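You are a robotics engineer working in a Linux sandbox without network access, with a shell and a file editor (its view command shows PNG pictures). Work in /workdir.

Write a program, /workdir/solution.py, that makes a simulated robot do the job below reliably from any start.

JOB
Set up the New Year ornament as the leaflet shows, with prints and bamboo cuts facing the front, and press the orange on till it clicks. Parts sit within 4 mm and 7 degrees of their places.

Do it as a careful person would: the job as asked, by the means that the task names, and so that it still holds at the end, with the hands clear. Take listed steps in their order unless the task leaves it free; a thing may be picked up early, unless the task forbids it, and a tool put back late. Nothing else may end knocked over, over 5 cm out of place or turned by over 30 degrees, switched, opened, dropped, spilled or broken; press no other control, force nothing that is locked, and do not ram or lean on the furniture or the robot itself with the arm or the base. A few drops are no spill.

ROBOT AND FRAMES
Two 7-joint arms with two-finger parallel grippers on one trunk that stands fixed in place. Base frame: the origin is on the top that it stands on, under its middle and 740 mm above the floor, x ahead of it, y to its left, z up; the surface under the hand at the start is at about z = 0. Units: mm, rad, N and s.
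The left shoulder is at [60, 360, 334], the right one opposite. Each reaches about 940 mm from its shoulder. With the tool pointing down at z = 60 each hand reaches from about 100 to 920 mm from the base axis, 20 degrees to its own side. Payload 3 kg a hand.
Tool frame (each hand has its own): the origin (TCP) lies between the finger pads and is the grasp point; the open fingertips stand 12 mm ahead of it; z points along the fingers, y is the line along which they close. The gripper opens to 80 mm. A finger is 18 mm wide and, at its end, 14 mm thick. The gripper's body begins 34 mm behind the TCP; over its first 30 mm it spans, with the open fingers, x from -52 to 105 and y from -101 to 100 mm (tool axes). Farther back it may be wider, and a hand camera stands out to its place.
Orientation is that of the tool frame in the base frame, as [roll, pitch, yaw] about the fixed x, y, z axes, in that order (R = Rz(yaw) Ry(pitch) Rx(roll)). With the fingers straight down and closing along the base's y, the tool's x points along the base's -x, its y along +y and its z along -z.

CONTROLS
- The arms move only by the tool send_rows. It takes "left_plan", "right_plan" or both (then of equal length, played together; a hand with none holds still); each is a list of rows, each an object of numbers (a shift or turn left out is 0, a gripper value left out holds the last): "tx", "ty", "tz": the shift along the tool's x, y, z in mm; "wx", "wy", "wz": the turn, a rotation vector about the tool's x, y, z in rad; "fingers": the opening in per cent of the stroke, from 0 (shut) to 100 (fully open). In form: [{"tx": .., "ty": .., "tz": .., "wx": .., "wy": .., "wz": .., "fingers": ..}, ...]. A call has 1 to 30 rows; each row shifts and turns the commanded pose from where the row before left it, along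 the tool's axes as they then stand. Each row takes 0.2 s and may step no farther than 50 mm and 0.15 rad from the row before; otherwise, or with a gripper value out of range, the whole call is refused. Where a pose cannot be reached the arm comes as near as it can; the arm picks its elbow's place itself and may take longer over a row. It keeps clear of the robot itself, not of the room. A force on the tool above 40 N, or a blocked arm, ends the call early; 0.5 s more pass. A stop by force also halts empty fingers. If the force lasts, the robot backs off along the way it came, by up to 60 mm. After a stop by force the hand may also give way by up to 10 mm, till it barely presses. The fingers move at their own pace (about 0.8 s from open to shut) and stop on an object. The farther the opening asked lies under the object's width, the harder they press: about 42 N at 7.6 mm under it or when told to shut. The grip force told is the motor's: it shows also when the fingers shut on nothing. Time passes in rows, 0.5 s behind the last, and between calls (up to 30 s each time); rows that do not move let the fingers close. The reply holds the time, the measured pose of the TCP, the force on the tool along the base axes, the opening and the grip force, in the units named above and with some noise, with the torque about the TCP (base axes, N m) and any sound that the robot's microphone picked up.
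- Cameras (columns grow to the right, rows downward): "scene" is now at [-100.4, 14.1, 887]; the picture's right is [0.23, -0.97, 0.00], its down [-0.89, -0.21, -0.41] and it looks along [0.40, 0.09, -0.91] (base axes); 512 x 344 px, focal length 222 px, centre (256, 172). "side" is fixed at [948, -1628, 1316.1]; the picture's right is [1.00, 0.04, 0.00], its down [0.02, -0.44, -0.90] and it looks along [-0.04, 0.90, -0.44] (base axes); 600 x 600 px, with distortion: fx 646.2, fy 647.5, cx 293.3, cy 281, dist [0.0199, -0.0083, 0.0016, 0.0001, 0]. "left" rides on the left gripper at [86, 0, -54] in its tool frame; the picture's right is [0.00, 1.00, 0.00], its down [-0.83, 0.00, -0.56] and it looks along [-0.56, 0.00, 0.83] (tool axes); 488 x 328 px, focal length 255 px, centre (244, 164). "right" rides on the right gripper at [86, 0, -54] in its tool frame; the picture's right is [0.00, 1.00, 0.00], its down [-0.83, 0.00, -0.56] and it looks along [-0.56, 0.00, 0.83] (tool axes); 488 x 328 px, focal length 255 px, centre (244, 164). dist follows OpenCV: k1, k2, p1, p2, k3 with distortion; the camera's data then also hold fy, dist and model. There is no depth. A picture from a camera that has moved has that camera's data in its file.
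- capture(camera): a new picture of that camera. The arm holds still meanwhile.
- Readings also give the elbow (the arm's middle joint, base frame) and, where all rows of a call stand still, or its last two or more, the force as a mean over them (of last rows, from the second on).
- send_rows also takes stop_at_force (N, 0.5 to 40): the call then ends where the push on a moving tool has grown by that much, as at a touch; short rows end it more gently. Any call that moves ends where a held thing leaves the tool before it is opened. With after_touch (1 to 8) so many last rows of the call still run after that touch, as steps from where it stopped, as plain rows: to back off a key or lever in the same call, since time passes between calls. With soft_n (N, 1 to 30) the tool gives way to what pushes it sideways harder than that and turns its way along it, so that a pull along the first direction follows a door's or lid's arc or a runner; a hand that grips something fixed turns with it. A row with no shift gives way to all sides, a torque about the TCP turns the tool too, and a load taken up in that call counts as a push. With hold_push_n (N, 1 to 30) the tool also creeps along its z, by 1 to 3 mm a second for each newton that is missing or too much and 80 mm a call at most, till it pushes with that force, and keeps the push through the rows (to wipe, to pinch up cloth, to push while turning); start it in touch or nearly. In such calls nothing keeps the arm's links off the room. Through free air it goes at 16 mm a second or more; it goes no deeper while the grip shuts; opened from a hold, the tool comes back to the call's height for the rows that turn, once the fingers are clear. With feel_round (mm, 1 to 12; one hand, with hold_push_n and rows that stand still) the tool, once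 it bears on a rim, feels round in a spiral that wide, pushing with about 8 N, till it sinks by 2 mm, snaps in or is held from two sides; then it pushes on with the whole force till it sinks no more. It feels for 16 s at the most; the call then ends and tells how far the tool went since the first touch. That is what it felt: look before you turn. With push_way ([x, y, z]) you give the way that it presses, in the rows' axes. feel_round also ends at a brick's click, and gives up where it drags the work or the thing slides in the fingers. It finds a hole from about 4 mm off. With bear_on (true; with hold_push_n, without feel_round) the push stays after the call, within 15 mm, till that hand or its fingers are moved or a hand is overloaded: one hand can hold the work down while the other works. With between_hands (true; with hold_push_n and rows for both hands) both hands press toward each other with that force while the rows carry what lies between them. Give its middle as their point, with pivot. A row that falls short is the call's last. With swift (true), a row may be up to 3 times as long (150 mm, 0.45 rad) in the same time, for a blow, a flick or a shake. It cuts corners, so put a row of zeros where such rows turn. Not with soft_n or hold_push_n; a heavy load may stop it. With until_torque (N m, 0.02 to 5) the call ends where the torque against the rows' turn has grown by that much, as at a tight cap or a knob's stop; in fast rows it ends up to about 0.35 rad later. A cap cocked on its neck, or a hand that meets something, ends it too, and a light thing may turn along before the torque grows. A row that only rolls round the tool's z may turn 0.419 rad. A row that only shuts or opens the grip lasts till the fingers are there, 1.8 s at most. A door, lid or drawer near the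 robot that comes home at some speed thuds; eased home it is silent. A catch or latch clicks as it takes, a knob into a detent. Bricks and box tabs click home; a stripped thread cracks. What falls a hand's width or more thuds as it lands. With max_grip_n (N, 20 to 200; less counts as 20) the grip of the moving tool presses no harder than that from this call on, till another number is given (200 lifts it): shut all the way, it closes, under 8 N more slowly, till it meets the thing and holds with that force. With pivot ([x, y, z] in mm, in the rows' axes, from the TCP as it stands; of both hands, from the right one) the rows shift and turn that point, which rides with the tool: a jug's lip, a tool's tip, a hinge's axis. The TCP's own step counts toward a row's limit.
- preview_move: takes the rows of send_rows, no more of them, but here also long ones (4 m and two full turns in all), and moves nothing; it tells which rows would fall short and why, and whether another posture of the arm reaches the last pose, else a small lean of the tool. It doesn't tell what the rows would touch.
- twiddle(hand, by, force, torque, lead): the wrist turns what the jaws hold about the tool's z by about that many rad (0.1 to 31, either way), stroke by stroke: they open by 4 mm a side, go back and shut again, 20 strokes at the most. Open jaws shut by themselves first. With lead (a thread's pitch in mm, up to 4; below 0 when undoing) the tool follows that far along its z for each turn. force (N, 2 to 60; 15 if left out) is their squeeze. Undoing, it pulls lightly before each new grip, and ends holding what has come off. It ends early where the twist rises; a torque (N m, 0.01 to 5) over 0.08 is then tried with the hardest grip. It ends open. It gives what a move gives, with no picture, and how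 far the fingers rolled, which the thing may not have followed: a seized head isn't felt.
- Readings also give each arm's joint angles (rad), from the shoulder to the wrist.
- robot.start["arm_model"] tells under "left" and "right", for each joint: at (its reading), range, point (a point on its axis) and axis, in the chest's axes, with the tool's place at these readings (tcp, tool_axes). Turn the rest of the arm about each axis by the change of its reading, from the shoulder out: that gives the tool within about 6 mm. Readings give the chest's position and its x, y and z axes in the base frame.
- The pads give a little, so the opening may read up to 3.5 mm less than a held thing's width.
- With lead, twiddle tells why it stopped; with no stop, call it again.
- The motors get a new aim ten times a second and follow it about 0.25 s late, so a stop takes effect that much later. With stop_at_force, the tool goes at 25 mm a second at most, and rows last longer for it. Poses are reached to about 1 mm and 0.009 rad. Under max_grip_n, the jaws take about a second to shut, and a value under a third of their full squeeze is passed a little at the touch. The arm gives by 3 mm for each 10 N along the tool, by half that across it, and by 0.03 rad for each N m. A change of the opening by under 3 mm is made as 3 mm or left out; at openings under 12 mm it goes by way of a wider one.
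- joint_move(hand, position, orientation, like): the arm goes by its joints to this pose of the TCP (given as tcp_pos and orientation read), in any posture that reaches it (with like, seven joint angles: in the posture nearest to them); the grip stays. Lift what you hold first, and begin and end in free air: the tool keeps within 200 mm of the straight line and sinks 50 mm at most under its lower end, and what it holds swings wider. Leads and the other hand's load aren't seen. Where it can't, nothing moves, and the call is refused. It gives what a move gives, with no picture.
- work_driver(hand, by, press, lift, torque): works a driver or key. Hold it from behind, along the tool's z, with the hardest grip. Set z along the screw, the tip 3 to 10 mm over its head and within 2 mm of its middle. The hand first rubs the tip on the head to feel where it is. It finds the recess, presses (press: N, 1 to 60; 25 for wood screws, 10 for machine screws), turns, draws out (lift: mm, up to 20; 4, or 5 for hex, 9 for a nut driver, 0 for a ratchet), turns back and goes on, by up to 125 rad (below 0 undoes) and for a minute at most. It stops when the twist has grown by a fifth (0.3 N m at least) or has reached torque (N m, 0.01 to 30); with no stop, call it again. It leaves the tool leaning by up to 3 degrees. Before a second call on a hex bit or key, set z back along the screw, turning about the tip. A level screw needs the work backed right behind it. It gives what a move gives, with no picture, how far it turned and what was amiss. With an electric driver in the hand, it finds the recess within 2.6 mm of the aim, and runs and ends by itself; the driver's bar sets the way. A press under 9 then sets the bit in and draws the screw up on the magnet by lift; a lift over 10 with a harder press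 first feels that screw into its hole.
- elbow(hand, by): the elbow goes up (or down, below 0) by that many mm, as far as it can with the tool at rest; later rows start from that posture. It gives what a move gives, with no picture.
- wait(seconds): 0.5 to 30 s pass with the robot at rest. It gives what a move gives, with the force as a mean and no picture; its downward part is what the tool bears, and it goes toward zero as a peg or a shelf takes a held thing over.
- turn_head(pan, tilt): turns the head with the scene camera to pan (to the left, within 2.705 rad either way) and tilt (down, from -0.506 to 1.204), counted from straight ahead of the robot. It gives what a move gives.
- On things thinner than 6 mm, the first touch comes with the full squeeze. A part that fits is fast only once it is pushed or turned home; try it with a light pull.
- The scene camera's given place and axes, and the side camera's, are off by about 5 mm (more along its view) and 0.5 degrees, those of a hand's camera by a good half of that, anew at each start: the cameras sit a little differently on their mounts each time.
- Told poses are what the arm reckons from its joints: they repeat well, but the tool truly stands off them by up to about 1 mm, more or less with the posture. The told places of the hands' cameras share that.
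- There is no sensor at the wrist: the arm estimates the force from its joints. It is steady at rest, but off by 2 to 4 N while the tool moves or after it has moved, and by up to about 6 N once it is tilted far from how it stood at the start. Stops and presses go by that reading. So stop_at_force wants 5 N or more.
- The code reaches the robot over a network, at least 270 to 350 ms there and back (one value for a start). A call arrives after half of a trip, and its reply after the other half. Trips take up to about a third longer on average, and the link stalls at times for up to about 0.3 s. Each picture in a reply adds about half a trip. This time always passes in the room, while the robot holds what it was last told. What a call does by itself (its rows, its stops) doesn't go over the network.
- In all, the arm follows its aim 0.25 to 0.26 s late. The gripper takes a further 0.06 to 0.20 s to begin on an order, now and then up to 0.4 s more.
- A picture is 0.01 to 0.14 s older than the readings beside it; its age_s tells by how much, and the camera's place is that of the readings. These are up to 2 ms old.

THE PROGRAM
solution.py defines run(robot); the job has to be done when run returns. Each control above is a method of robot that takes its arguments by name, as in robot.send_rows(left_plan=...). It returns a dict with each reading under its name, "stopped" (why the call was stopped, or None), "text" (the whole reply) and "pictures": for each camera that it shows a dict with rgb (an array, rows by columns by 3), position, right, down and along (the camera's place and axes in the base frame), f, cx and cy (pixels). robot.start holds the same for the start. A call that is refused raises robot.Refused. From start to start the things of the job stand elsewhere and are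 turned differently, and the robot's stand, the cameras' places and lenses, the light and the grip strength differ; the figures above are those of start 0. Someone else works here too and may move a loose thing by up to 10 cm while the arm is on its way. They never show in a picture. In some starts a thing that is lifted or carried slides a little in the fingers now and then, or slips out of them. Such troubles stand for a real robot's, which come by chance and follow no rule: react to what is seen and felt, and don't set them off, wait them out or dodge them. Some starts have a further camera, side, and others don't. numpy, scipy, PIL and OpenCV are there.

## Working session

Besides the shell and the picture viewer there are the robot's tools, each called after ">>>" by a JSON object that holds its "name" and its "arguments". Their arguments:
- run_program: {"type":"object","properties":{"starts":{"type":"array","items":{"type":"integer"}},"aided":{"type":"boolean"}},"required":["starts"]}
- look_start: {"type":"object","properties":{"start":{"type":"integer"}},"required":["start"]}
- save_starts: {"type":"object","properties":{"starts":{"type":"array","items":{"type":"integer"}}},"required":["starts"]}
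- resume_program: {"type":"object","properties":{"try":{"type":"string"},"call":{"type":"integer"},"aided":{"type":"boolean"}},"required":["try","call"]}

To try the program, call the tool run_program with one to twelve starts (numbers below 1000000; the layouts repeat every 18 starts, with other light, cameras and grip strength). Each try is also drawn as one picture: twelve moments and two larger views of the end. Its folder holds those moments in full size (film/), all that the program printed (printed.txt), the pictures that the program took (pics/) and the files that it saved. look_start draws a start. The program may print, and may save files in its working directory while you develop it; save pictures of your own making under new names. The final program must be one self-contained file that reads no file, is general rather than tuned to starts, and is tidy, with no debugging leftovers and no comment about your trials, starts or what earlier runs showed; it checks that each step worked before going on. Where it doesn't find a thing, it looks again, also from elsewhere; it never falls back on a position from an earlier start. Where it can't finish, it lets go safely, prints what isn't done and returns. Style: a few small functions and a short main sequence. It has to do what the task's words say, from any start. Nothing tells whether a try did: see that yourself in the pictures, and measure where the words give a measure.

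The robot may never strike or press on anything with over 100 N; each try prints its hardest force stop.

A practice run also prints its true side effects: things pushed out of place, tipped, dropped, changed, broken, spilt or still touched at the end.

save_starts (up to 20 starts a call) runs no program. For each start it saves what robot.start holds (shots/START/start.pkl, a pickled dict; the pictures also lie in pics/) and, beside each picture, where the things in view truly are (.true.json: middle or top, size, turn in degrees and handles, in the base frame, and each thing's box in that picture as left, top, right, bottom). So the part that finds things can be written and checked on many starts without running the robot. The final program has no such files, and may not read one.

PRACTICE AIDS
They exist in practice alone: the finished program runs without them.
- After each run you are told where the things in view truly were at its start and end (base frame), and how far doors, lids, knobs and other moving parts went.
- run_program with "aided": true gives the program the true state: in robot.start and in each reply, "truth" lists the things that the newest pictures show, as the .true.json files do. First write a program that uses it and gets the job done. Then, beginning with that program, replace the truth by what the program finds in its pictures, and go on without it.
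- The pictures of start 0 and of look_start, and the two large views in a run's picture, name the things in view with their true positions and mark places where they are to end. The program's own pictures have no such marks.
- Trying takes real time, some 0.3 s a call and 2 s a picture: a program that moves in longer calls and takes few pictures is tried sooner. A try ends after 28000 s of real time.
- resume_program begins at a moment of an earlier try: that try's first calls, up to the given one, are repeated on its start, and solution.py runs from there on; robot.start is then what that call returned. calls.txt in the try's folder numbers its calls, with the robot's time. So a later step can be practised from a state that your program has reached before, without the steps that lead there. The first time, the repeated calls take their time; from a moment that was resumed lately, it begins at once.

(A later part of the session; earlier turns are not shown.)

```bash
cd /workdir && cat src/c_parts.py src/d_vision.py
```

```text
# ---------------------------------------------------------------- the things

PAD = 55
TABLE, BLACK, INK, WHITE, PAPER = (190, 165, 125), (51, 51, 51), (70, 60, 50), (209, 210, 206), (197, 193, 189)
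GOLD, BRASS, GILT, RED, ORANGE = (190, 155, 72), (74, 58, 30), (210, 164, 77), (185, 60, 55), (195, 116, 48)
WOOD, BEECH, DIM_WOOD, BROWN = (187, 168, 130), (160, 133, 97), (128, 113, 86), (140, 110, 75)
STRAW, ROPE, CREAM = (160, 134, 85), (85, 72, 44), (196, 186, 153)
GREEN, PINE, CUT, PITH = (75, 129, 62), (46, 62, 43), (218, 215, 172), (180, 172, 122)
UPRIGHT = pose(turn=(np.pi / 2, 0, 0))
LEAN = pose((0, -96, 0), (65 * DEG, 0, 0))
POLES = ((0, 6, 91.5), (-5.3, -3, 73.5), (5.3, -3, 59.5))
RINGS = ((-100, 18, 19), (100, 18, 19), (80, -50, 17))
ALL_ROUND, ACROSS, ALONG = range(0, 360, 10), (0, 180), (90, 270)


class Kind:
    """A mesh, its blocks, and its holds: (point, width, headings of the hand, dislike).

    `period` is the turn in degrees after which it looks the same, 0 for a round thing; `yaws` are the ways
    it may face."""

    def __init__(self, name, skins, blocks, holds=(), period=360, yaws=None):
        self.name, self.skins, self.blocks, self.holds, self.period = name, skins, blocks, holds, period
        self.shape, self.yaws = Shape(*skins), np.array(yaws or range(0, period or 1, 15)) * DEG


def clips(y, low, high, side, top):
    return [slab(rect(10, 1.7), low, high, side, top, flat(x, y + k)) for x in (-60, 60) for k in (-4.8, 4.8)]


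def turned(colour, radii, heights):
    return lathe(*[(r, z, colour) for r, z in zip(radii, heights)], n=40)


def pole(x, y, z):
    outer, inner = circle(5.2, 16), circle(3.3, 16)
    return loft((outer, 27, GREEN), (outer, z + 1.6 * outer[:, 1], CUT), (inner, z + 1.6 * inner[:, 1], PITH),
                (inner * 0, z, PITH), at=flat(x, y))


def hold_on_poles(heading):
    across = spin(Z, heading * DEG)[:, 1]
    offsets = np.array(POLES) @ across
    return 56 * Z + across * (offsets.max() + offsets.min()) / 2, np.ptp(offsets) + 10.4, [heading], (heading % 60 > 0) / 2


BOARD = Kind('board', [
    slab(rect(137.8, 81.8), -1, 13, BLACK), slab(octagon(22.8, 5), 14, 21, BLACK), *clips(70, 14, 31, BRASS, GOLD),
    *[tube(circle(r + 2), circle(r), 14, 22, BRASS, GOLD, BRASS, flat(x, y)) for x, y, r in RINGS],
    tube(rect(16.5, 6), rect(14.4, 3.9), 14, 26, BRASS, GOLD, BRASS, flat(-80, -52)),
    *[slab(rect(2.5, 6.4), 14, 26.5, BRASS, GOLD, flat(x, 70)) for x in (-103.5, 103.5)]],
    [block(138, 82, 0, 14), block(23, 23, 0, 21), block(106, 7, 0, 32, flat(0, 70)), block(17, 6, 0, 27, flat(-80, -52)),
     *[drum(r + 2, 0, 22, flat(x, y)) for x, y, r in RINGS]], [((0, 0, 27.5), 45.6, ACROSS + ALONG, 0)])
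HOLDER = Kind('holder', [
    slab(rect(130, 45), 0, 8, BEECH), *clips(30, 8, 28, BEECH, BEECH),
    tube(rect(9.5, 5.5), rect(7.3, 3.4), 8, 26, BEECH, BEECH, DIM_WOOD, flat(-50, -30)),
    tube(rect(16.5, 6), rect(14.4, 3.9), 8, 22, BEECH, BEECH, DIM_WOOD, flat(60, -30))],
    [block(130, 45, 0, 28)])
LEAFLET = Kind('leaflet', [
    slab(rect(210, 145.5) + [0, 145.5], -1.5, 0, PAPER, at=LEAN), slab(rect(210, 96), 0, 1.5, (163, 155, 144))],
    [block(215, 150, -60, 6, LEAN @ flat(0, 145.5)), block(215, 60, 0, 170, flat(0, 45))],
    yaws=range(-135, -40, 15))
FOOT = Kind('foot', [
    tube(octagon(27, 7.6), octagon(24, 6), 0, 44, WOOD, WOOD, DIM_WOOD), slab(octagon(24, 6), 0, 0.2, (82, 68, 50))],
    [block(27, 27, 0, 44, corner=8)], [((0, 0, 30), 54, ACROSS + ALONG, 0)], period=90)
SCREEN = Kind('screen', [
    slab(rect(100, 2), 0, 125, (115, 95, 78), INK), slab(rect(97.6, 60) + [0, 62.5], 0, 2.2, GILT, at=UPRIGHT),
    slab(circle(12.4, 16) + [64.3, 102.5], 2, 2.4, RED, at=UPRIGHT)],
    [block(100, 2, 0, 125)], [((0, 0, 106), 4, ACROSS, 0)])
TRAY = Kind('tray', [
    loft((octagon(0, 0), 8, WOOD), (octagon(50, 16), 8, WOOD), (octagon(50, 16), 25, WOOD),
         (octagon(47, 14.2), 25, DIM_WOOD), (octagon(47, 14.2), 11, BEECH), (octagon(0, 0), 11, BEECH)),
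    slab(octagon(22.8, 5), 0, 8, DIM_WOOD), lathe((45, 11.3, RED), (38, 11.3, WHITE), (0, 11.3, WHITE), n=4),
    slab(circle(6, 16), 11, 21.5, WOOD, at=flat(0, -5)),
    tube(rect(9.5, 5.5), rect(7.35, 3.45), 11, 29, (135, 50, 45), RED, (110, 35, 35), flat(0, 38))],
    [block(50, 50, 8, 25, corner=22, wall=3), block(50, 50, 8, 11, corner=22), drum(6, 0, 21.5, flat(0, -5)),
     block(9.5, 5.5, 11, 29, flat(0, 38))],
    [((0, -5, 25.5), 12, ALL_ROUND, 0.5), ((0, -48.5, 25.5), 3, ACROSS, 0),
     ((-48.5, 0, 25.5), 3, ALONG, 0), ((48.5, 0, 25.5), 3, ALONG, 0)])
LARGE = Kind('large mochi', [
    turned(WHITE, (7, 22, 26, 28.5, 29, 28.2, 26.2, 22.5, 14, 4.8, 4.8, 0),
           (0, 0, 2.6, 6.5, 12, 17, 21, 24, 26, 26, 34, 34))],
    [drum(29, 0, 26), drum(5, 0, 34)], [((0, 0, 20), 58, ALL_ROUND, 0)], period=0)
FAN = Kind('fan', [
    slab(np.vstack([[0, 40], arc(56, 58 * DEG) + [0, 50]]), -1.5, 1.5, RED, at=UPRIGHT), slab(rect(5.9, 2), 0, 50, INK),
    slab(circle(11, 16) + [0, 89], 1, 1.7, GILT, at=UPRIGHT)],
    [block(6, 2, 0, 60), block(30, 1.5, 55, 106), block(48, 1.5, 68, 96)], [((0, 0, 88), 3, ACROSS, 0)])
SMALL = Kind('small mochi', [
    turned(WHITE, (6, 17.3, 20.5, 22.5, 23, 22, 20.5, 17.4, 11, 3.5, 3.5, 0),
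           (0, 0, 2.2, 5.5, 10, 14.3, 17.6, 20.2, 22, 22, 29, 29))],
    [drum(23, 0, 22), drum(4, 0, 29)], [((0, 0, 17), 46, ALL_ROUND, 0)], period=0)
FRUIT = Kind('orange', [
    turned(ORANGE, (4, 7, 11, 14, 15.5, 15, 13, 9, 3, 0), (0, 0, 2.5, 6, 11, 16, 20, 23, 24.7, 24.7))],
    [drum(15, 0, 25)], [((0, 0, 16.5), 30, ALL_ROUND, 0)], period=0)
TUB = Kind('tub', [
    lathe((0, 0, STRAW), (17, 0, STRAW), (17.3, 11, ROPE), (17.3, 14, STRAW), (17.3, 24, ROPE), (17.3, 27, STRAW),
          (17, 34, STRAW), (13.8, 34, ROPE), (12.8, 4, (46, 37, 23)), (0, 4, ROPE))],
    [drum(17, 0, 34)], [((0, 0, 30), 34, ALL_ROUND, 0)], period=0)
BAMBOO = Kind('bamboo', [slab(circle(11.5), 0, 27, PINE), *[pole(*p) for p in POLES]],
              [drum(11.5, 0, 36), *[drum(5.2, 0, z + 8, flat(x, y)) for x, y, z in POLES]],
              [hold_on_poles(heading) for heading in ALL_ROUND])
BARREL = Kind('barrel', [
    lathe((0, 0, CREAM), (14.3, 0, CREAM), (15.9, 10, BROWN), (15.9, 11.8, CREAM), (16.2, 21, CREAM),
          (15.5, 32.7, BROWN), (15.5, 34.7, CREAM), (15, 36, CREAM), (0, 36, CREAM)),
    loft(*[(-np.vstack([arc(16.4, 37 * DEG, 9), arc(15, 37 * DEG, 9)[::-1]]), z, RED) for z in (11.8, 32.4)])],
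    [drum(16, 0, 36)], [((0, 0, 30), 32, ALL_ROUND, 0)])
PLAQUE = Kind('plaque', [slab(rect(13, 2.5), 0, 66, WOOD)], [block(13, 2.5, 0, 66)],
              [((0, 0, 52), 26, ALONG, 0), ((0, 0, 52), 5, ACROSS, 0)])
SLOTS = {HOLDER: flat(), SCREEN: flat(0, 30, 8), FAN: flat(-50, -30, 8), PLAQUE: flat(60, -30, 8)}
FULL_HOLDER = Kind('holder', [(apply(T, points), colours) for kind, T in SLOTS.items() for points, colours in kind.skins],
                   HOLDER.blocks)


class Node:
    """A pose within a parent's; a fit to pictures may adjust it."""

    def __init__(self, T=np.eye(4), parent=None):
        self.T, self.parent = T, parent

    def chain(self):
        return (self.parent.chain() if self.parent else []) + [self]

    def world(self):
        return self.parent.world() @ self.T if self.parent else self.T

    def attach(self, parent, T=None):
        """Hands it to another parent, at the given pose in the base frame or where it is."""
        T = self.world() if T is None else T
        self.parent, self.T = parent, inv(parent.world()) @ T if parent else T


class Thing(Node):
    def __init__(self, kind, T=np.eye(4), parent=None):
        super().__init__(T, parent)
        self.kind, self.shape, self.name = kind, kind.shape, kind.name

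    def blocks(self):
        return [(self.world() @ T, *rest) for T, *rest in self.kind.blocks]
# ---------------------------------------------------------------- pictures

def tint(rgb):
    """Brightness and two hues, in units of their usual scatter."""
    r, g, b = np.moveaxis(np.log(np.maximum(np.float32(rgb), 0) + 14), -1, 0)
    hues = 4 * np.arcsinh(7.5 * (r - g) - 0.67), 3.5 * np.arcsinh(5.3 * b - 2.65 * (r + g) + 1.33)
    return np.stack([1.6 * (r + g + b), *hues], -1)


def agreement(a, b):
    """Log likelihood that two tints are of one colour."""
    return np.maximum(-dot(a - b, a - b) / 2, -4)


class Shot:
    """A picture from a hand's camera, with the robot's balls as they then stood and the table's edges."""

    def __init__(self, arm, picture, robot_balls, table):
        self.arm, self.stance, self.balls, self.table = arm, arm.stance, robot_balls, table
        self.f, self.centre = picture['f'], np.array([picture['cx'], picture['cy']]) - 0.5
        self.image = cv2.GaussianBlur(picture['rgb'].astype(np.float32), (0, 0), 0.5)
        self.size = np.array(self.image.shape[1::-1])

    def balance(self):
        """Scales the colours so that the table looks the same in every camera and light."""
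        self.image /= self.arm.gain
        self.tint = tint(self.image)

    def exposed(self, colours):
        """Colours as this camera can show them."""
        return np.minimum(colours, 253 / self.arm.gain)

    def pad_colour(self):
        """The colour of the open fingers' pads, which stay dark where the table is overexposed."""
        pads = grid((7, 9, 11), (-49, -47, -45, 45, 47, 49), (3, 5, 7))
        u, v = self.pixels(apply(inv(self.arm.mount.T), pads)).astype(int).T
        return np.median(self.image[v, u], 0)

    def camera(self):
        return self.stance.T @ self.arm.mount.T

    def view(self, thing):
        return inv(self.camera()) @ thing.world()

    def pixels(self, points):
        return points[..., :2] / np.maximum(points[..., 2:], 1) * self.f + self.centre

    def rays(self, pixels):
        return np.c_[(pixels - self.centre) / self.f, np.ones(len(pixels))]

    def within(self, pixels):
        return ((pixels > 3) & (pixels < self.size - 4)).all(-1)

    def trace(self, rays, things):
        """Depth and colour of what each ray meets; NaN where the colour is not known."""
        camera, along = self.camera(), unit(rays)
        depth = -camera[2, 3] / np.minimum(rays @ camera[2, :3], -1e-3)
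        spot = apply(camera, rays * depth[:, None])
        colour = np.where(on_table(self.table, spot)[:, None], TABLE, np.nan)
        for thing in things:
            view, shape = self.view(thing), thing.shape
            near = np.flatnonzero(norm(np.cross(along, apply(view, shape.middle))) < shape.radius)
            if len(near):
                faces = apply(view, shape.faces.reshape(-1, 3)).reshape(-1, 3, 3)
                front = np.flatnonzero(dot(shape.normals @ view[:3, :3].T, faces[:, 0]) < -1e-3)
                which, nearness = cast(faces[front], rays[near])
                hit = nearness * depth[near] > 1
                depth[near[hit]], colour[near[hit]] = 1 / nearness[hit], shape.lit(thing.world(), front[which[hit]])
        spheres = carried(inv(camera), self.balls)
        spheres = spheres[(norm(spheres[:, :3]) > spheres[:, 3] + 30) & (spheres[:, 2] > 0)].astype(np.float32)
        ahead = along.astype(np.float32) @ spheres[:, :3].T
        inside = (spheres[:, 3] + 1.5) ** 2 - dot(spheres[:, :3], spheres[:, :3]) + ahead ** 2
        robot = np.where((inside > 0) & (ahead > 0), ahead - np.sqrt(abs(inside)), np.inf).min(1) * along[:, 2]
        colour[robot < depth] = np.nan
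        return np.minimum(depth, robot), colour

    def outline(self, thing, things):
        """Points on the edges that a thing should show, their directions, and the colour steps across them."""
        view, shape = self.view(thing), thing.shape
        ends = apply(view, shape.ends.reshape(-1, 3)).reshape(-1, 2, 3)
        facing = dot(shape.sides @ view[:3, :3].T, ends.mean(1)[:, None]) < 0
        edges = np.flatnonzero(facing.any(1) & shape.marked | (facing[:, 0] != facing[:, 1]))
        lengths = norm(ends[edges, 1] - ends[edges, 0]) / np.maximum(ends[edges, :, 2].mean(1), 80) * self.f
        run, step = np.r_[0, np.cumsum(lengths)], max(2, lengths.sum() / 1200)
        marks = np.arange(step / 2, run[-1], step)
        k = np.searchsorted(run, marks) - 1
        first, way = shape.ends[edges[k], 0], np.diff(shape.ends[edges[k]], axis=1)[:, 0]
        points, way = first + way * ((marks - run[k]) / lengths[k])[:, None], unit(way)
        seen, pixels, normals = self.project(thing, points, way)
        keep = self.within(pixels) & (seen[:, 2] > 25)
        points, way, seen, pixels, normals = (a[keep] for a in (points, way, seen, pixels, normals))
        depth, colour = self.trace(self.rays(np.vstack([pixels + k * normals for k in (0, -0.7, 0.7)])), things)
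        keep, (_, before, after) = np.split(depth, 3)[0] > seen[:, 2] - 0.6, np.split(self.exposed(colour), 3)
        return points[keep], way[keep], (after - before)[keep]

    def project(self, thing, points, way):
        """Edge points in the camera's frame, their pixels, and the edges' normals in the picture."""
        view = self.view(thing)
        seen, pixels = apply(view, points), self.pixels(apply(view, points))
        return seen, pixels, unit(self.pixels(apply(view, points + 0.1 * way)) - pixels) @ [[0, -1], [1, 0]]

    def seek(self, pixels, normals, steps, reach):
        """How far along each normal the picture has the expected edge, and how clearly (0 to 1)."""
        s, rows = np.arange(-np.ceil(reach) - 1, np.ceil(reach) + 1.1, 0.5), np.arange(len(pixels))
        line, side = pixels[:, None] + normals[:, None] * s[:, None], (normals @ [[0, 1], [-1, 0]])[:, None]
        profile = sum(cv2.remap(self.image, np.float32(line + k * side), None, cv2.INTER_CUBIC) for k in (-1, 0, 1)) / 3
        slope, s = profile[:, 2:] - profile[:, :-2], s[2:-2]
        answer = np.where(norm(steps)[:, None] > 45, dot(slope, unit(steps)[:, None]), norm(slope))
        left, middle, right = answer[:, :-2], answer[:, 1:-1], answer[:, 2:]
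        peaks = np.where((middle >= left) & (middle > right), middle, 0) * np.exp(-(s / reach) ** 2 / 2)
        best = peaks.argmax(1)
        a, b, c, strength = left[rows, best], middle[rows, best], right[rows, best], peaks[rows, best]
        offset = s[best] + np.clip((a - c) / np.minimum(a - 2 * b + c, -1e-6), -1, 1) / 4
        return offset, np.clip(strength / 25, 0, 1) * (strength > 4)

    def bare_table(self):
        """The points of the table's plane that nothing of the robot hides, and their colours."""
        pixels = grid(*(range(8, n - 8, 6) for n in self.size))
        depth, colour = self.trace(self.rays(pixels), [])
        free = ~np.isnan(colour[:, 0])
        u, v = pixels[free].astype(int).T
        return apply(self.camera(), self.rays(pixels[free]) * depth[free, None]), cv2.blur(self.image, (7, 7))[v, u]

    def set_backdrop(self, things):
        """Notes for each pixel how near the known things are, and how well they explain its colour."""
        columns, rows = self.size // 4
        depth, colour = self.trace(self.rays(grid(range(rows), range(columns))[:, ::-1] * 4 + 1.5), things)
        self.depth, colour = (cv2.resize(np.float32(a).reshape(rows, columns, -1), tuple(self.size.tolist()),
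                                         interpolation=cv2.INTER_NEAREST) for a in (depth, colour))
        fits = [agreement(self.tint, tint(self.exposed(colour * k))) - abs(k - 1) for k in (1.15, 1, 0.8, 0.62)]
        self.explained = np.nan_to_num(np.max(fits, 0), nan=-0.5)

    def bleached(self, things):
        """A copy in which all that the known things don't explain looks like blank paper."""
        self.set_backdrop(things)
        strange = cv2.morphologyEx(np.uint8(self.explained < -2.5), cv2.MORPH_CLOSE, np.ones((13, 13)))
        plain = copy.copy(self)
        plain.image = np.where(strange[..., None], np.float32((150, 145, 140)), self.image)
        plain.tint = tint(plain.image)
        return plain

    def strangeness(self, points):
        """How badly the backdrop explains the pixels around the points (0 to 4); NaN where they are out of view."""
        seen = apply(inv(self.camera()), points)
        pixels = self.pixels(seen)
        u, v = np.clip(pixels, 0, self.size - 1).astype(int).T
        in_view = self.within(pixels) & (seen[:, 2] > 25) & (seen[:, 2] < self.depth[v, u] + 6)
        return np.where(in_view, -cv2.blur(self.explained, (9, 9))[v, u], np.nan)

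    def likeness(self, kind, poses, dots):
        """For each pose, how much better the thing explains the colours than the backdrop, and its area in view."""
        shape, views = kind.shape, np.float32(inv(self.camera()) @ poses)
        score, area = np.zeros((2, len(poses)))
        middle = apply(views, shape.middle)
        which = np.flatnonzero((abs(middle[:, :2]) < middle[:, 2:] * self.size / 2 / self.f + shape.radius).all(1))
        normals = shape.normals[shape.dot_faces[:dots]]
        expected = tint(self.exposed(shape.lit(poses[0], shape.dot_faces[:dots])))
        for part in np.array_split(which, len(which) * dots // 200000 + 1):
            eyes, points = inv(views[part])[:, :3, 3], apply(views[part], np.float32(shape.dots[:dots]))
            pixels, depth = self.pixels(points), np.maximum(points[..., 2], 60)
            u, v = np.moveaxis(np.clip(pixels + 0.5, 0, self.size - 1).astype(int), -1, 0)
            shown = shape.shown[((eyes - shape.middle) @ shape.SIDES.T).argmax(1), :dots] & self.within(pixels)
            shown &= (depth > 60) & (depth < self.depth[v, u] + 6)
            facing = np.maximum(eyes @ normals.T - dot(normals, shape.dots[:dots]), 0)
            weight = shown * facing * shape.area / dots * self.f ** 2 / (depth * depth * depth)
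            gain = agreement(self.tint[v, u], expected) - self.explained[v, u]
            score[part], area[part] = (weight * gain).sum(1), weight.sum(1)
        return score, area


def on_table(table, points):
    return (points[:, :2] @ table[:, :2].T + table[:, 2] < 0).all(1)


def leeway(shift, turn, lift=None, tilt=None):
    """How far a fit may move a node (one sigma, in mm and degrees), along and about its own axes."""
    lift, tilt = lift or shift, tilt or turn
    return np.array([shift, shift, lift, tilt * DEG, tilt * DEG, turn * DEG])


def fit(shots, subjects, things, loose, reaches=(4, 3, 2, 1.5, 1.5)):
    """Adjusts the loose nodes (node: leeway) till the subjects' edges lie on those in the pictures."""
    nodes, outlines = list(loose), {}
    before, sigma = [inv(node.T) for node in nodes], np.concatenate(list(loose.values()))
    for turn, reach in enumerate(reaches):
        slopes, offsets, weights = [np.zeros((0, len(sigma)))], [[]], [[]]
        for shot, thing in itertools.product(shots, subjects):
            if turn == 0 or reaches[turn - 1] > 3:
                outlines[shot, thing] = shot.outline(thing, things)
            points, way, steps = outlines[shot, thing]
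            if not len(points):
                continue
            seen, pixels, normals = shot.project(thing, points, way)
            offset, weight = shot.seek(pixels, normals, steps, reach)
            pull = np.c_[normals, -dot(normals, seen[:, :2]) / seen[:, 2]] * shot.f / seen[:, 2:]
            slope = np.zeros((len(points), len(nodes), 6))
            for sign, chain in ((1, thing.chain()), (-1, (shot.stance, shot.arm.mount))):
                T = inv(shot.camera())
                for node in chain:
                    T = T @ node.T
                    if node in loose:
                        levers = np.cross(seen - T[:3, 3], pull)
                        slope[:, nodes.index(node)] += sign * np.c_[pull @ T[:3, :3], levers @ T[:3, :3]]
            slopes.append(slope.reshape(len(points), -1))
            offsets.append(offset)
            weights.append(weight)
        J, offset, weight = map(np.concatenate, (slopes, offsets, weights))
        moved, change = np.concatenate([twist(T @ node.T) for T, node in zip(before, nodes)]), np.zeros(len(sigma))
        for scale in reach / np.array([1.5, 2, 3, 4, 4]):
            W = J.T * weight / (1 + ((offset - J @ change) / scale) ** 2)
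            change = np.linalg.solve(W @ J + np.diag(sigma ** -2), W @ offset - moved / sigma ** 2)
        for node, step in zip(nodes, change.reshape(-1, 2, 3)):
            node.T = node.T @ pose(*step)


def support(shots, subjects, things):
    """The share of the subjects' strong edges that the pictures show within a pixel, and their number."""
    found = expected = 0
    for shot, thing in itertools.product(shots, subjects):
        points, way, steps = shot.outline(thing, things)
        strong = norm(steps) > 45
        if strong.any():
            _, pixels, normals = shot.project(thing, points[strong], way[strong])
            offset, weight = shot.seek(pixels, normals, steps[strong], 1.5)
            found, expected = found + ((abs(offset) < 1) & (weight > 0.2)).sum(), expected + strong.sum()
    return found / max(expected, 1), expected
```

```bash
cd /workdir && cat src/e_arm.py src/f_motion.py
```

```text
# ---------------------------------------------------------------- the arms' geometry

def balls(radius, centres):
    return np.c_[centres, np.broadcast_to(radius, len(centres))]


def carried(T, spheres):
    """The balls (x, y, z, radius) as carried by each pose."""
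    centres = apply(T, spheres[:, :3])
    return np.concatenate([centres, np.broadcast_to(spheres[:, 3:], centres.shape[:-1] + (1,))], -1)


def gap(some, others):
    """Least distance between two sets of balls."""
    between = norm(some[..., :, None, :3] - others[..., None, :, :3])
    return (between - some[..., :, None, 3] - others[..., None, :, 3]).min((-1, -2))


ROUGH_HAND = np.vstack([balls(42, grid([0], [-75, -38, 0, 38, 75], [-68])),
                        balls(24, grid([0], [-45, -15, 15, 45], [-12])),
                        balls(28, [[90, 0, -65], [50, 0, -80], [-38, 0, -62]]),
                        balls(50, [[0, 0, -130], [0, 45, -130]])])
HAND_BODY = np.vstack([balls(12, grid([-12, 12], np.linspace(-95, 95, 15), [-42])),
                       balls(27, grid([0], np.linspace(-84, 82, 10), [-62])),
                       balls(33, grid([0], np.linspace(-78, 76, 7), [-88])),
                       balls(13, grid([-43], [-9, 9], [-53, -71])),
                       balls(14, grid([82, 99], [-6, 6], [-57, -73])),
                       balls(12, [[40, 0, -87], [55, 0, -81], [70, 0, -76]]),
                       balls(48, [[0, 0, -130], [0, 0, -165]]), balls(34, [[0, 62, -132]])])
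FINGER = np.vstack([balls(4.5, grid([-4.7, 0, 4.7], np.linspace(inner, outer, 2 + (outer > 14)), [z]))
                    for z, inner, outer in ((7.7, 4.5, 9.5), (2, 4.5, 10.5), (-4, 5.5, 13), (-10, 9, 16),
                                            (-16, 11, 19), (-23, 10, 22), (-30, 7, 22))])


def finger_balls(tools, openings):
    return np.concatenate([carried(tools @ flat(yaw=yaw) @ flat(y=openings / 2), FINGER) for yaw in (0, np.pi)], -2)


def swing(axis, u, v):
    """The angle about the axis that takes u towards v."""
    return np.arctan2(dot(np.cross(u, v), axis), dot(u, v) - dot(u, axis) * dot(v, axis))


def swing_twice(a, b, u, v, branch):
    """The angles about two square axes that take u to v, turning about b first."""
    middle = (dot(v, a)[..., None] * a + dot(u, b)[..., None] * b
              + (branch * np.sqrt(dot(u, u) - dot(v, a) ** 2 - dot(u, b) ** 2))[..., None] * np.cross(a, b))
    return swing(a, middle, v), swing(b, u, middle)


class Linkage:
    """The joints of one arm, with balls for its links."""

    def __init__(self, start, side):
        model = start['arm_model'][side]
        chest = frame(np.transpose(start['chest axes']), start['chest position'])
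        self.at, (self.low, self.high) = np.array(model['at']), np.transpose(model['range'])
        self.points, self.axes = apply(chest, np.array(model['point'])), unit(model['axis'] @ chest[:3, :3].T)
        self.tool_at = chest @ frame(Rotation.from_matrix(np.transpose(model['tool_axes'])).as_matrix(), model['tcp'])
        (shoulder, _, upper, elbow, wrist, _, flange), a = self.points, self.axes
        back, up = a[4] * np.sign(a[4] @ (elbow - wrist)), -self.tool_at[:3, 2]
        inward = -a[5] * np.sign(shoulder[1])
        self.link_balls = [
            (0, balls(66, [shoulder + 60 * a[1], shoulder - 60 * a[1]])),
            (1, balls(62, np.linspace(shoulder, upper, 5)[1:4])),
            (2, balls(66, [elbow + 50 * a[3], elbow - 50 * a[3]])),
            (4, balls(60, [wrist + 340 * back, wrist + 280 * back, wrist + 220 * back])),
            (4, balls([42, 42, 55], [wrist + k * back + j * inward for k, j in ((150, 60), (80, 85), (0, 70))])),
            (5, balls(54, [wrist, flange + 75 * up, flange + 140 * up]))]

    def turn(self, joint, by):
        axes = spin(self.axes[joint], by)
        return frame(axes, self.points[joint] - axes @ self.points[joint])

    def forward(self, q):
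        """The tool's pose and the links' balls for joint angles."""
        links = list(itertools.accumulate((self.turn(j, q[..., j] - self.at[j]) for j in range(7)), np.matmul))
        return links[6] @ self.tool_at, np.concatenate([carried(links[j], b) for j, b in self.link_balls], -2)

    @np.errstate(invalid='ignore')
    def postures(self, tools):
        """A fan of joint angles for each tool pose; NaN where one is out of range."""
        (shoulder, _, _, elbow, wrist, _, _), a = self.points, self.axes
        d7 = np.linspace(self.low[6] + 0.1, self.high[6] - 0.1, 48)[:, None, None] - self.at[6]
        G = (tools @ inv(self.tool_at))[..., None, None, None, :, :] @ self.turn(6, -d7)
        u, v, span = wrist - elbow, shoulder - elbow, apply(inv(G), shoulder) - wrist
        d4 = swing(a[3], u, v) - np.arccos((u @ u + v @ v - dot(span, span)) / (2 * norm(u) * norm(v)))
        both = np.array([1, -1])
        d5, d6 = swing_twice(a[4], a[5], span, apply(self.turn(3, -d4), shoulder) - wrist, both[:, None])
        R = G[..., :3, :3] @ spin(a[5], -d6) @ spin(a[4], -d5) @ spin(a[3], -d4)
        d1, d2 = swing_twice(a[0], a[1], a[2], R @ a[2], both)
        d3 = swing(a[2], a[3], spin(a[1], -d2) @ spin(a[0], -d1) @ R @ a[3])
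        q = np.stack(np.broadcast_arrays(d1, d2, d3, d4, d5, d6, d7), -1) + self.at
        q = ((q - self.low) % (2 * np.pi) + self.low).reshape(tools.shape[:-2] + (-1, 7))
        q[~((q > self.low + 0.05) & (q < self.high - 0.05)).all(-1)] = np.nan
        return q

    def strain(self, q):
        """How awkward a posture is."""
        room = np.minimum(q - self.low, self.high - q)
        return np.exp(-room / 0.2).sum(-1) * 2 + q ** 2 @ [0.03, 0, 0.12, 0, 0.06, 0, 0]
# ---------------------------------------------------------------- moving

FREE_AIR = 90  # the arms travel above this, over any loose part wherever it may be
MARGIN = 18
GLARE = 1.45  # the gain above which a camera no longer shows pale things
PARKED = np.array([-1.5, -0.4, 0, 1.9, 0, 1.5, -0.8])
JOINT_WEIGHTS = np.array([1, 1, 0.8, 1, 0.6, 0.6, 0.3])
MAST = [drum(58, 0, 60), block(96, 32, 0, 110, flat(-20)), drum(40, 0, 680, pose((-10, 0, 100), (0, -0.19, 0))),
        drum(110, 740, 980, flat(-120))]


class Arm(Linkage):
    """An arm's readings, its camera, and what it holds."""

    def __init__(self, start, side):
        super().__init__(start, side)
        self.side, self.slip, self.load, self.span = side, Node(), None, 0
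        self.note(start)
        picture = start['pictures'][side]
        axes = Rotation.from_matrix(np.transpose([picture[k] for k in ('right', 'down', 'along')])).as_matrix()
        self.mount = Node(inv(self.tool) @ frame(axes, picture['position']))
        self.aim, self.gain = self.tool, np.ones(3, np.float32)
        base = flat(*self.points[0, :2])
        self.base = [drum(104, 0, 180, base), drum(85, 0, 280, base), block(110, 110, 0, 80, base @ flat(-70), 60)]

    def note(self, reply):
        """Takes up the readings. `tool` is where the joints put the tool, `stance` where the pictures do."""
        def read(name):
            return np.array(reply[f'{self.side}_{name}'])
        self.tool = frame(Rotation.from_euler('xyz', read('orientation')).as_matrix(), read('tcp_pos'))
        self.q, self.width, self.force = read('joint angles'), float(read('gripper_width')), read('wrist_force')
        self.stance = self.slip.parent = Node(self.tool)

    def reckoned(self, tool):
        """The reading at which the tool will truly have this pose, going by the last fit."""
        return self.tool @ inv(self.stance.T) @ tool

    def rough_hand(self):
        return np.vstack([ROUGH_HAND, carried(self.slip.T @ self.load.T, bulk(self.load))]) if self.load else ROUGH_HAND

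    def rough_balls(self, q):
        tool, links = self.forward(q)
        return np.concatenate([links, carried(tool, self.rough_hand())], -2)


def bulk(thing):
    """A few balls that cover a thing."""
    return balls(8, np.unique((np.vstack([thing.shape.corners, thing.shape.dots[:40]]) / 12).round(), axis=0) * 12)


class Cell:
    """The robot and the things known to stand around it."""

    def __init__(self, robot):
        self.robot, self.things, self.floor, self.newest = robot, [], 280, None
        self.table = ConvexHull(grid((-40, 800), (-740, 740))).equations
        self.arms = [Arm(robot.start, side) for side in ('left', 'right')]
        self.body = MAST + self.arms[0].base + self.arms[1].base  # with the berth that the robot gives itself

    def other(self, arm):
        return self.arms[arm is self.arms[0]]

    def call(self, control, **arguments):
        try:
            reply = getattr(self.robot, control)(**arguments)
        except self.robot.Refused as refusal:
            raise Trouble(f'{control} was refused: {refusal}') from None
        for arm in self.arms:
            arm.note(reply)
        return reply

    def blocks(self, without=()):
        left_out = [*without, *(arm.load for arm in self.arms)]
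        return [b for thing in self.things if thing not in left_out for b in thing.blocks()]

    def shoot(self, *arms):
        """Pictures from these hands, once they have come to rest."""
        self.call('wait', seconds=0.5)
        spheres = [part for a in self.arms
                   for part in (a.forward(a.q)[1], carried(a.tool, HAND_BODY), finger_balls(a.tool, a.width))]
        spheres += [balls(80, np.linspace(a.points[0] * [1, 1, 0], a.points[0], 5)) for a in self.arms]
        spheres = np.vstack([*spheres, balls(60, [[0, 0, 20], [0, 0, 90]])])
        shots = [Shot(arm, self.robot.capture(camera=arm.side)['pictures'][arm.side], spheres, self.table) for arm in arms]
        for shot in shots:
            shot.balance()
        return shots

    def slide(self, arm, tool, step=40, **options):
        """Moves the tool in a straight line. Gives the last reply."""
        start, way = arm.aim, twist(inv(arm.aim) @ tool)
        count = int(max(norm(way[:3]) / step, norm(way[3:]) / 0.1)) + 1
        rows = []
        for k in range(1, count + 1):
            row = twist(inv(arm.aim) @ start @ pose(*way.reshape(2, 3) * k / count))
            row = np.r_[row[:3].round(1), row[3:].round(3)]
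            arm.aim = arm.aim @ pose(row[:3], row[3:])
            rows.append(dict(zip(('tx', 'ty', 'tz', 'wx', 'wy', 'wz'), row.tolist())))
        for k in range(0, count, 30):
            reply = self.call('send_rows', **{f'{arm.side}_plan': rows[k:k + 30]}, **options)
            if reply['stopped']:
                break
        if reply['stopped'] or (apart(arm.aim, arm.tool) > (2.5, 0.03)).any():
            arm.aim = arm.tool
        return reply

    def reach(self, arm, tool, step=40, **options):
        """Slides to a pose that nothing should keep the hand from."""
        for _ in range(2):
            reply = self.slide(arm, tool, step, **options)
            if reply['stopped']:
                raise Trouble(f'the {arm.side} hand was stopped: {reply["stopped"]}')
            if (apart(tool, arm.tool) < (2.5, 0.03)).all():
                return
        raise Trouble(f'the {arm.side} hand fell short')

    def grip(self, arm, opening, **options):
        self.call('send_rows', **{f'{arm.side}_plan': [{'fingers': min(opening / 0.8, 100)}]}, **options)

    def room(self, arm, q, others=None):
        """How much more than the margins each posture keeps from everything; below 0 it is too near."""
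        spheres, other = arm.rough_balls(q), self.other(arm)
        others = other.rough_balls(other.q) if others is None else others
        return np.minimum.reduce([clearance(spheres[..., 5:, :], self.blocks(), self.floor) - MARGIN,
                                  self.robot_room(spheres, others)])

    def robot_room(self, spheres, others):
        """How far an arm's balls keep from the robot's body, the other arm's balls and the arm's own links."""
        own = np.minimum(gap(spheres[..., :5, :], spheres[..., 12:, :]), gap(spheres[..., 5:10, :], spheres[..., 16:, :]))
        return np.minimum.reduce([clearance(spheres[..., 5:, :], self.body), gap(spheres, others) - 24, own - 8])

    def route(self, arm, goal):
        """Postures from here to the goal, with a clear straight way between each two."""
        for spread, count in ((0, 0), (0.25, 60), (0.5, 150), (0.9, 300)):
            extra = arm.q + DICE.uniform(-0.1, 1.1, (count, 1)) * (goal - arm.q) + DICE.normal(0, spread, (count, 7))
            nodes = np.vstack([arm.q, goal, np.clip(extra, arm.low + 0.15, arm.high - 0.15)])
            room = self.room(arm, nodes)
            keep = (room > 8) | (np.arange(len(nodes)) < 2)
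            nodes, room = nodes[keep], np.minimum(room[keep], 0) - 3
            lengths, clear = norm((nodes[:, None] - nodes) * JOINT_WEIGHTS) + 0.3, set()
            for _ in range(80):
                before = dijkstra(lengths, indices=1, return_predecessors=True)[1]
                if before[0] < 0:
                    break
                way = [0]
                while way[-1] != 1:
                    way.append(before[way[-1]])
                for a, b in set(zip(way, way[1:])) - clear:
                    along = np.linspace(nodes[a], nodes[b], int(lengths[a, b] / 0.035))
                    if self.room(arm, along).min() < min(room[a], room[b]):
                        lengths[a, b] = lengths[b, a] = 0
                        break
                    clear.add((a, b))
                else:
                    return nodes[way]
        raise Trouble(f'the {arm.side} arm has no clear way')

    def travel(self, arm, goal):
        """Takes the arm through free air to these joint angles, in short moves."""
        if abs(goal - arm.q).max() < 0.02:
            return
        way, self.newest = self.route(arm, goal), arm
        for a, b in zip(way, way[1:]):
            for q in np.linspace(a, b, int(abs((b - a) * JOINT_WEIGHTS).max() / 0.7) + 2)[1:]:
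                tool = arm.forward(q)[0]
                reply = self.call('joint_move', hand=arm.side, position=tool[:3, 3].tolist(), like=q.tolist(),
                                  orientation=Rotation.from_matrix(tool[:3, :3]).as_euler('xyz').tolist())
                arm.aim = arm.tool if reply['stopped'] else tool
                if reply['stopped']:
                    raise Trouble(f'the {arm.side} arm was stopped: {reply["stopped"]}')

    def rise(self, arm):
        """Lifts the hand straight up into free air."""
        height = headroom(self, arm.aim[None], arm.rough_hand())[0]
        if height > 0:
            self.reach(arm, flat(z=min(height, 250)) @ arm.aim)

    def park(self, arm):
        if abs(arm.q - PARKED).max() > 0.3:
            self.travel(arm, PARKED)

    def make_way(self, arm):
        """Parks the other arm. If this one came later, it leaves first."""
        if self.newest is arm and abs(self.other(arm).q - PARKED).max() > 0.3:
            self.park(arm)
        self.park(self.other(arm))

    def aim_camera(self, arms, spot, distances, tilts, dislike, subjects=(), others=None):
        """Takes one of the hands to where its camera has a free view of the spot. Gives that arm, or None."""
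        heading, tilt, distance = grid(np.arange(0, 360, 20) * DEG, np.multiply(tilts, DEG), distances).T
        looking_down = frame([Y, X, -Z], np.outer(distance, Z))
        cameras = flat(*spot, heading) @ frame(spin(Y, -tilt), np.zeros(3)) @ looking_down
        towards = unit(cameras[:, :3, 3] - spot)
        sight = np.stack([balls(8, spot + towards * s) for s in np.linspace(45, min(distances) - 40, 16)], 1)
        hidden = clearance(sight, self.blocks(subjects) + MAST, -np.inf) < 0
        if others is not None:
            hidden |= gap(sight, others[others[:, 3] > 8]) < -8
        wish, options = 4 * hidden + distance / 200 + dislike(towards), []
        for arm in arms:
            Q = arm.postures(cameras @ inv(arm.mount.T))
            cost = np.nan_to_num(arm.strain(Q) / 2 + norm((Q - arm.q) * JOINT_WEIGHTS) / 6, nan=np.inf) + wish[:, None]
            best = np.argsort(cost, 1)[:, :12:4]
            Q, cost = np.take_along_axis(Q, best[..., None], 1), np.take_along_axis(cost, best, 1)
            Q, cost = Q[cost < np.inf], cost[cost < np.inf] + 10 * (arm.gain.max() > GLARE)
            if len(Q):
                rooms = self.room(arm, Q, self.other(arm).rough_balls(PARKED) if others is None else others)
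                options += [(c, arm, q) for c, q, room in zip(cost, Q, rooms) if room > 3]
        for _, arm, q in sorted(options, key=lambda option: option[0])[:12:3]:
            try:
                if others is None:
                    self.make_way(arm)
                self.travel(arm, q)
                return arm
            except Trouble as trouble:
                print(f'Trying another view: {trouble}')
        return None

    def look(self, spot, distances, tilts, dislike, arms=None, subjects=()):
        """A list with a picture of the spot, or without where no hand gets there."""
        arm = self.aim_camera(arms or self.arms, np.array(spot, float), distances, tilts, dislike, subjects)
        return self.shoot(arm) if arm else []


def headroom(cell, tools, hand):
    """How far each tool has to go up till the hand (balls) is in free air."""
    spheres = carried(tools, hand)
    least = np.maximum(cell.floor + MARGIN + 4 - (spheres[..., 2] - spheres[..., 3]).min(-1), 0)
    height, blocks = np.full(len(tools), np.inf), cell.blocks()
    for more in range(0, 220, 20):
        low = np.flatnonzero(height == np.inf)
        free = low[clearance(spheres[low] + np.outer(least[low] + more, [0, 0, 1, 0])[:, None], blocks) > MARGIN + 3]
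        height[free] = least[free] + more
    return height
```

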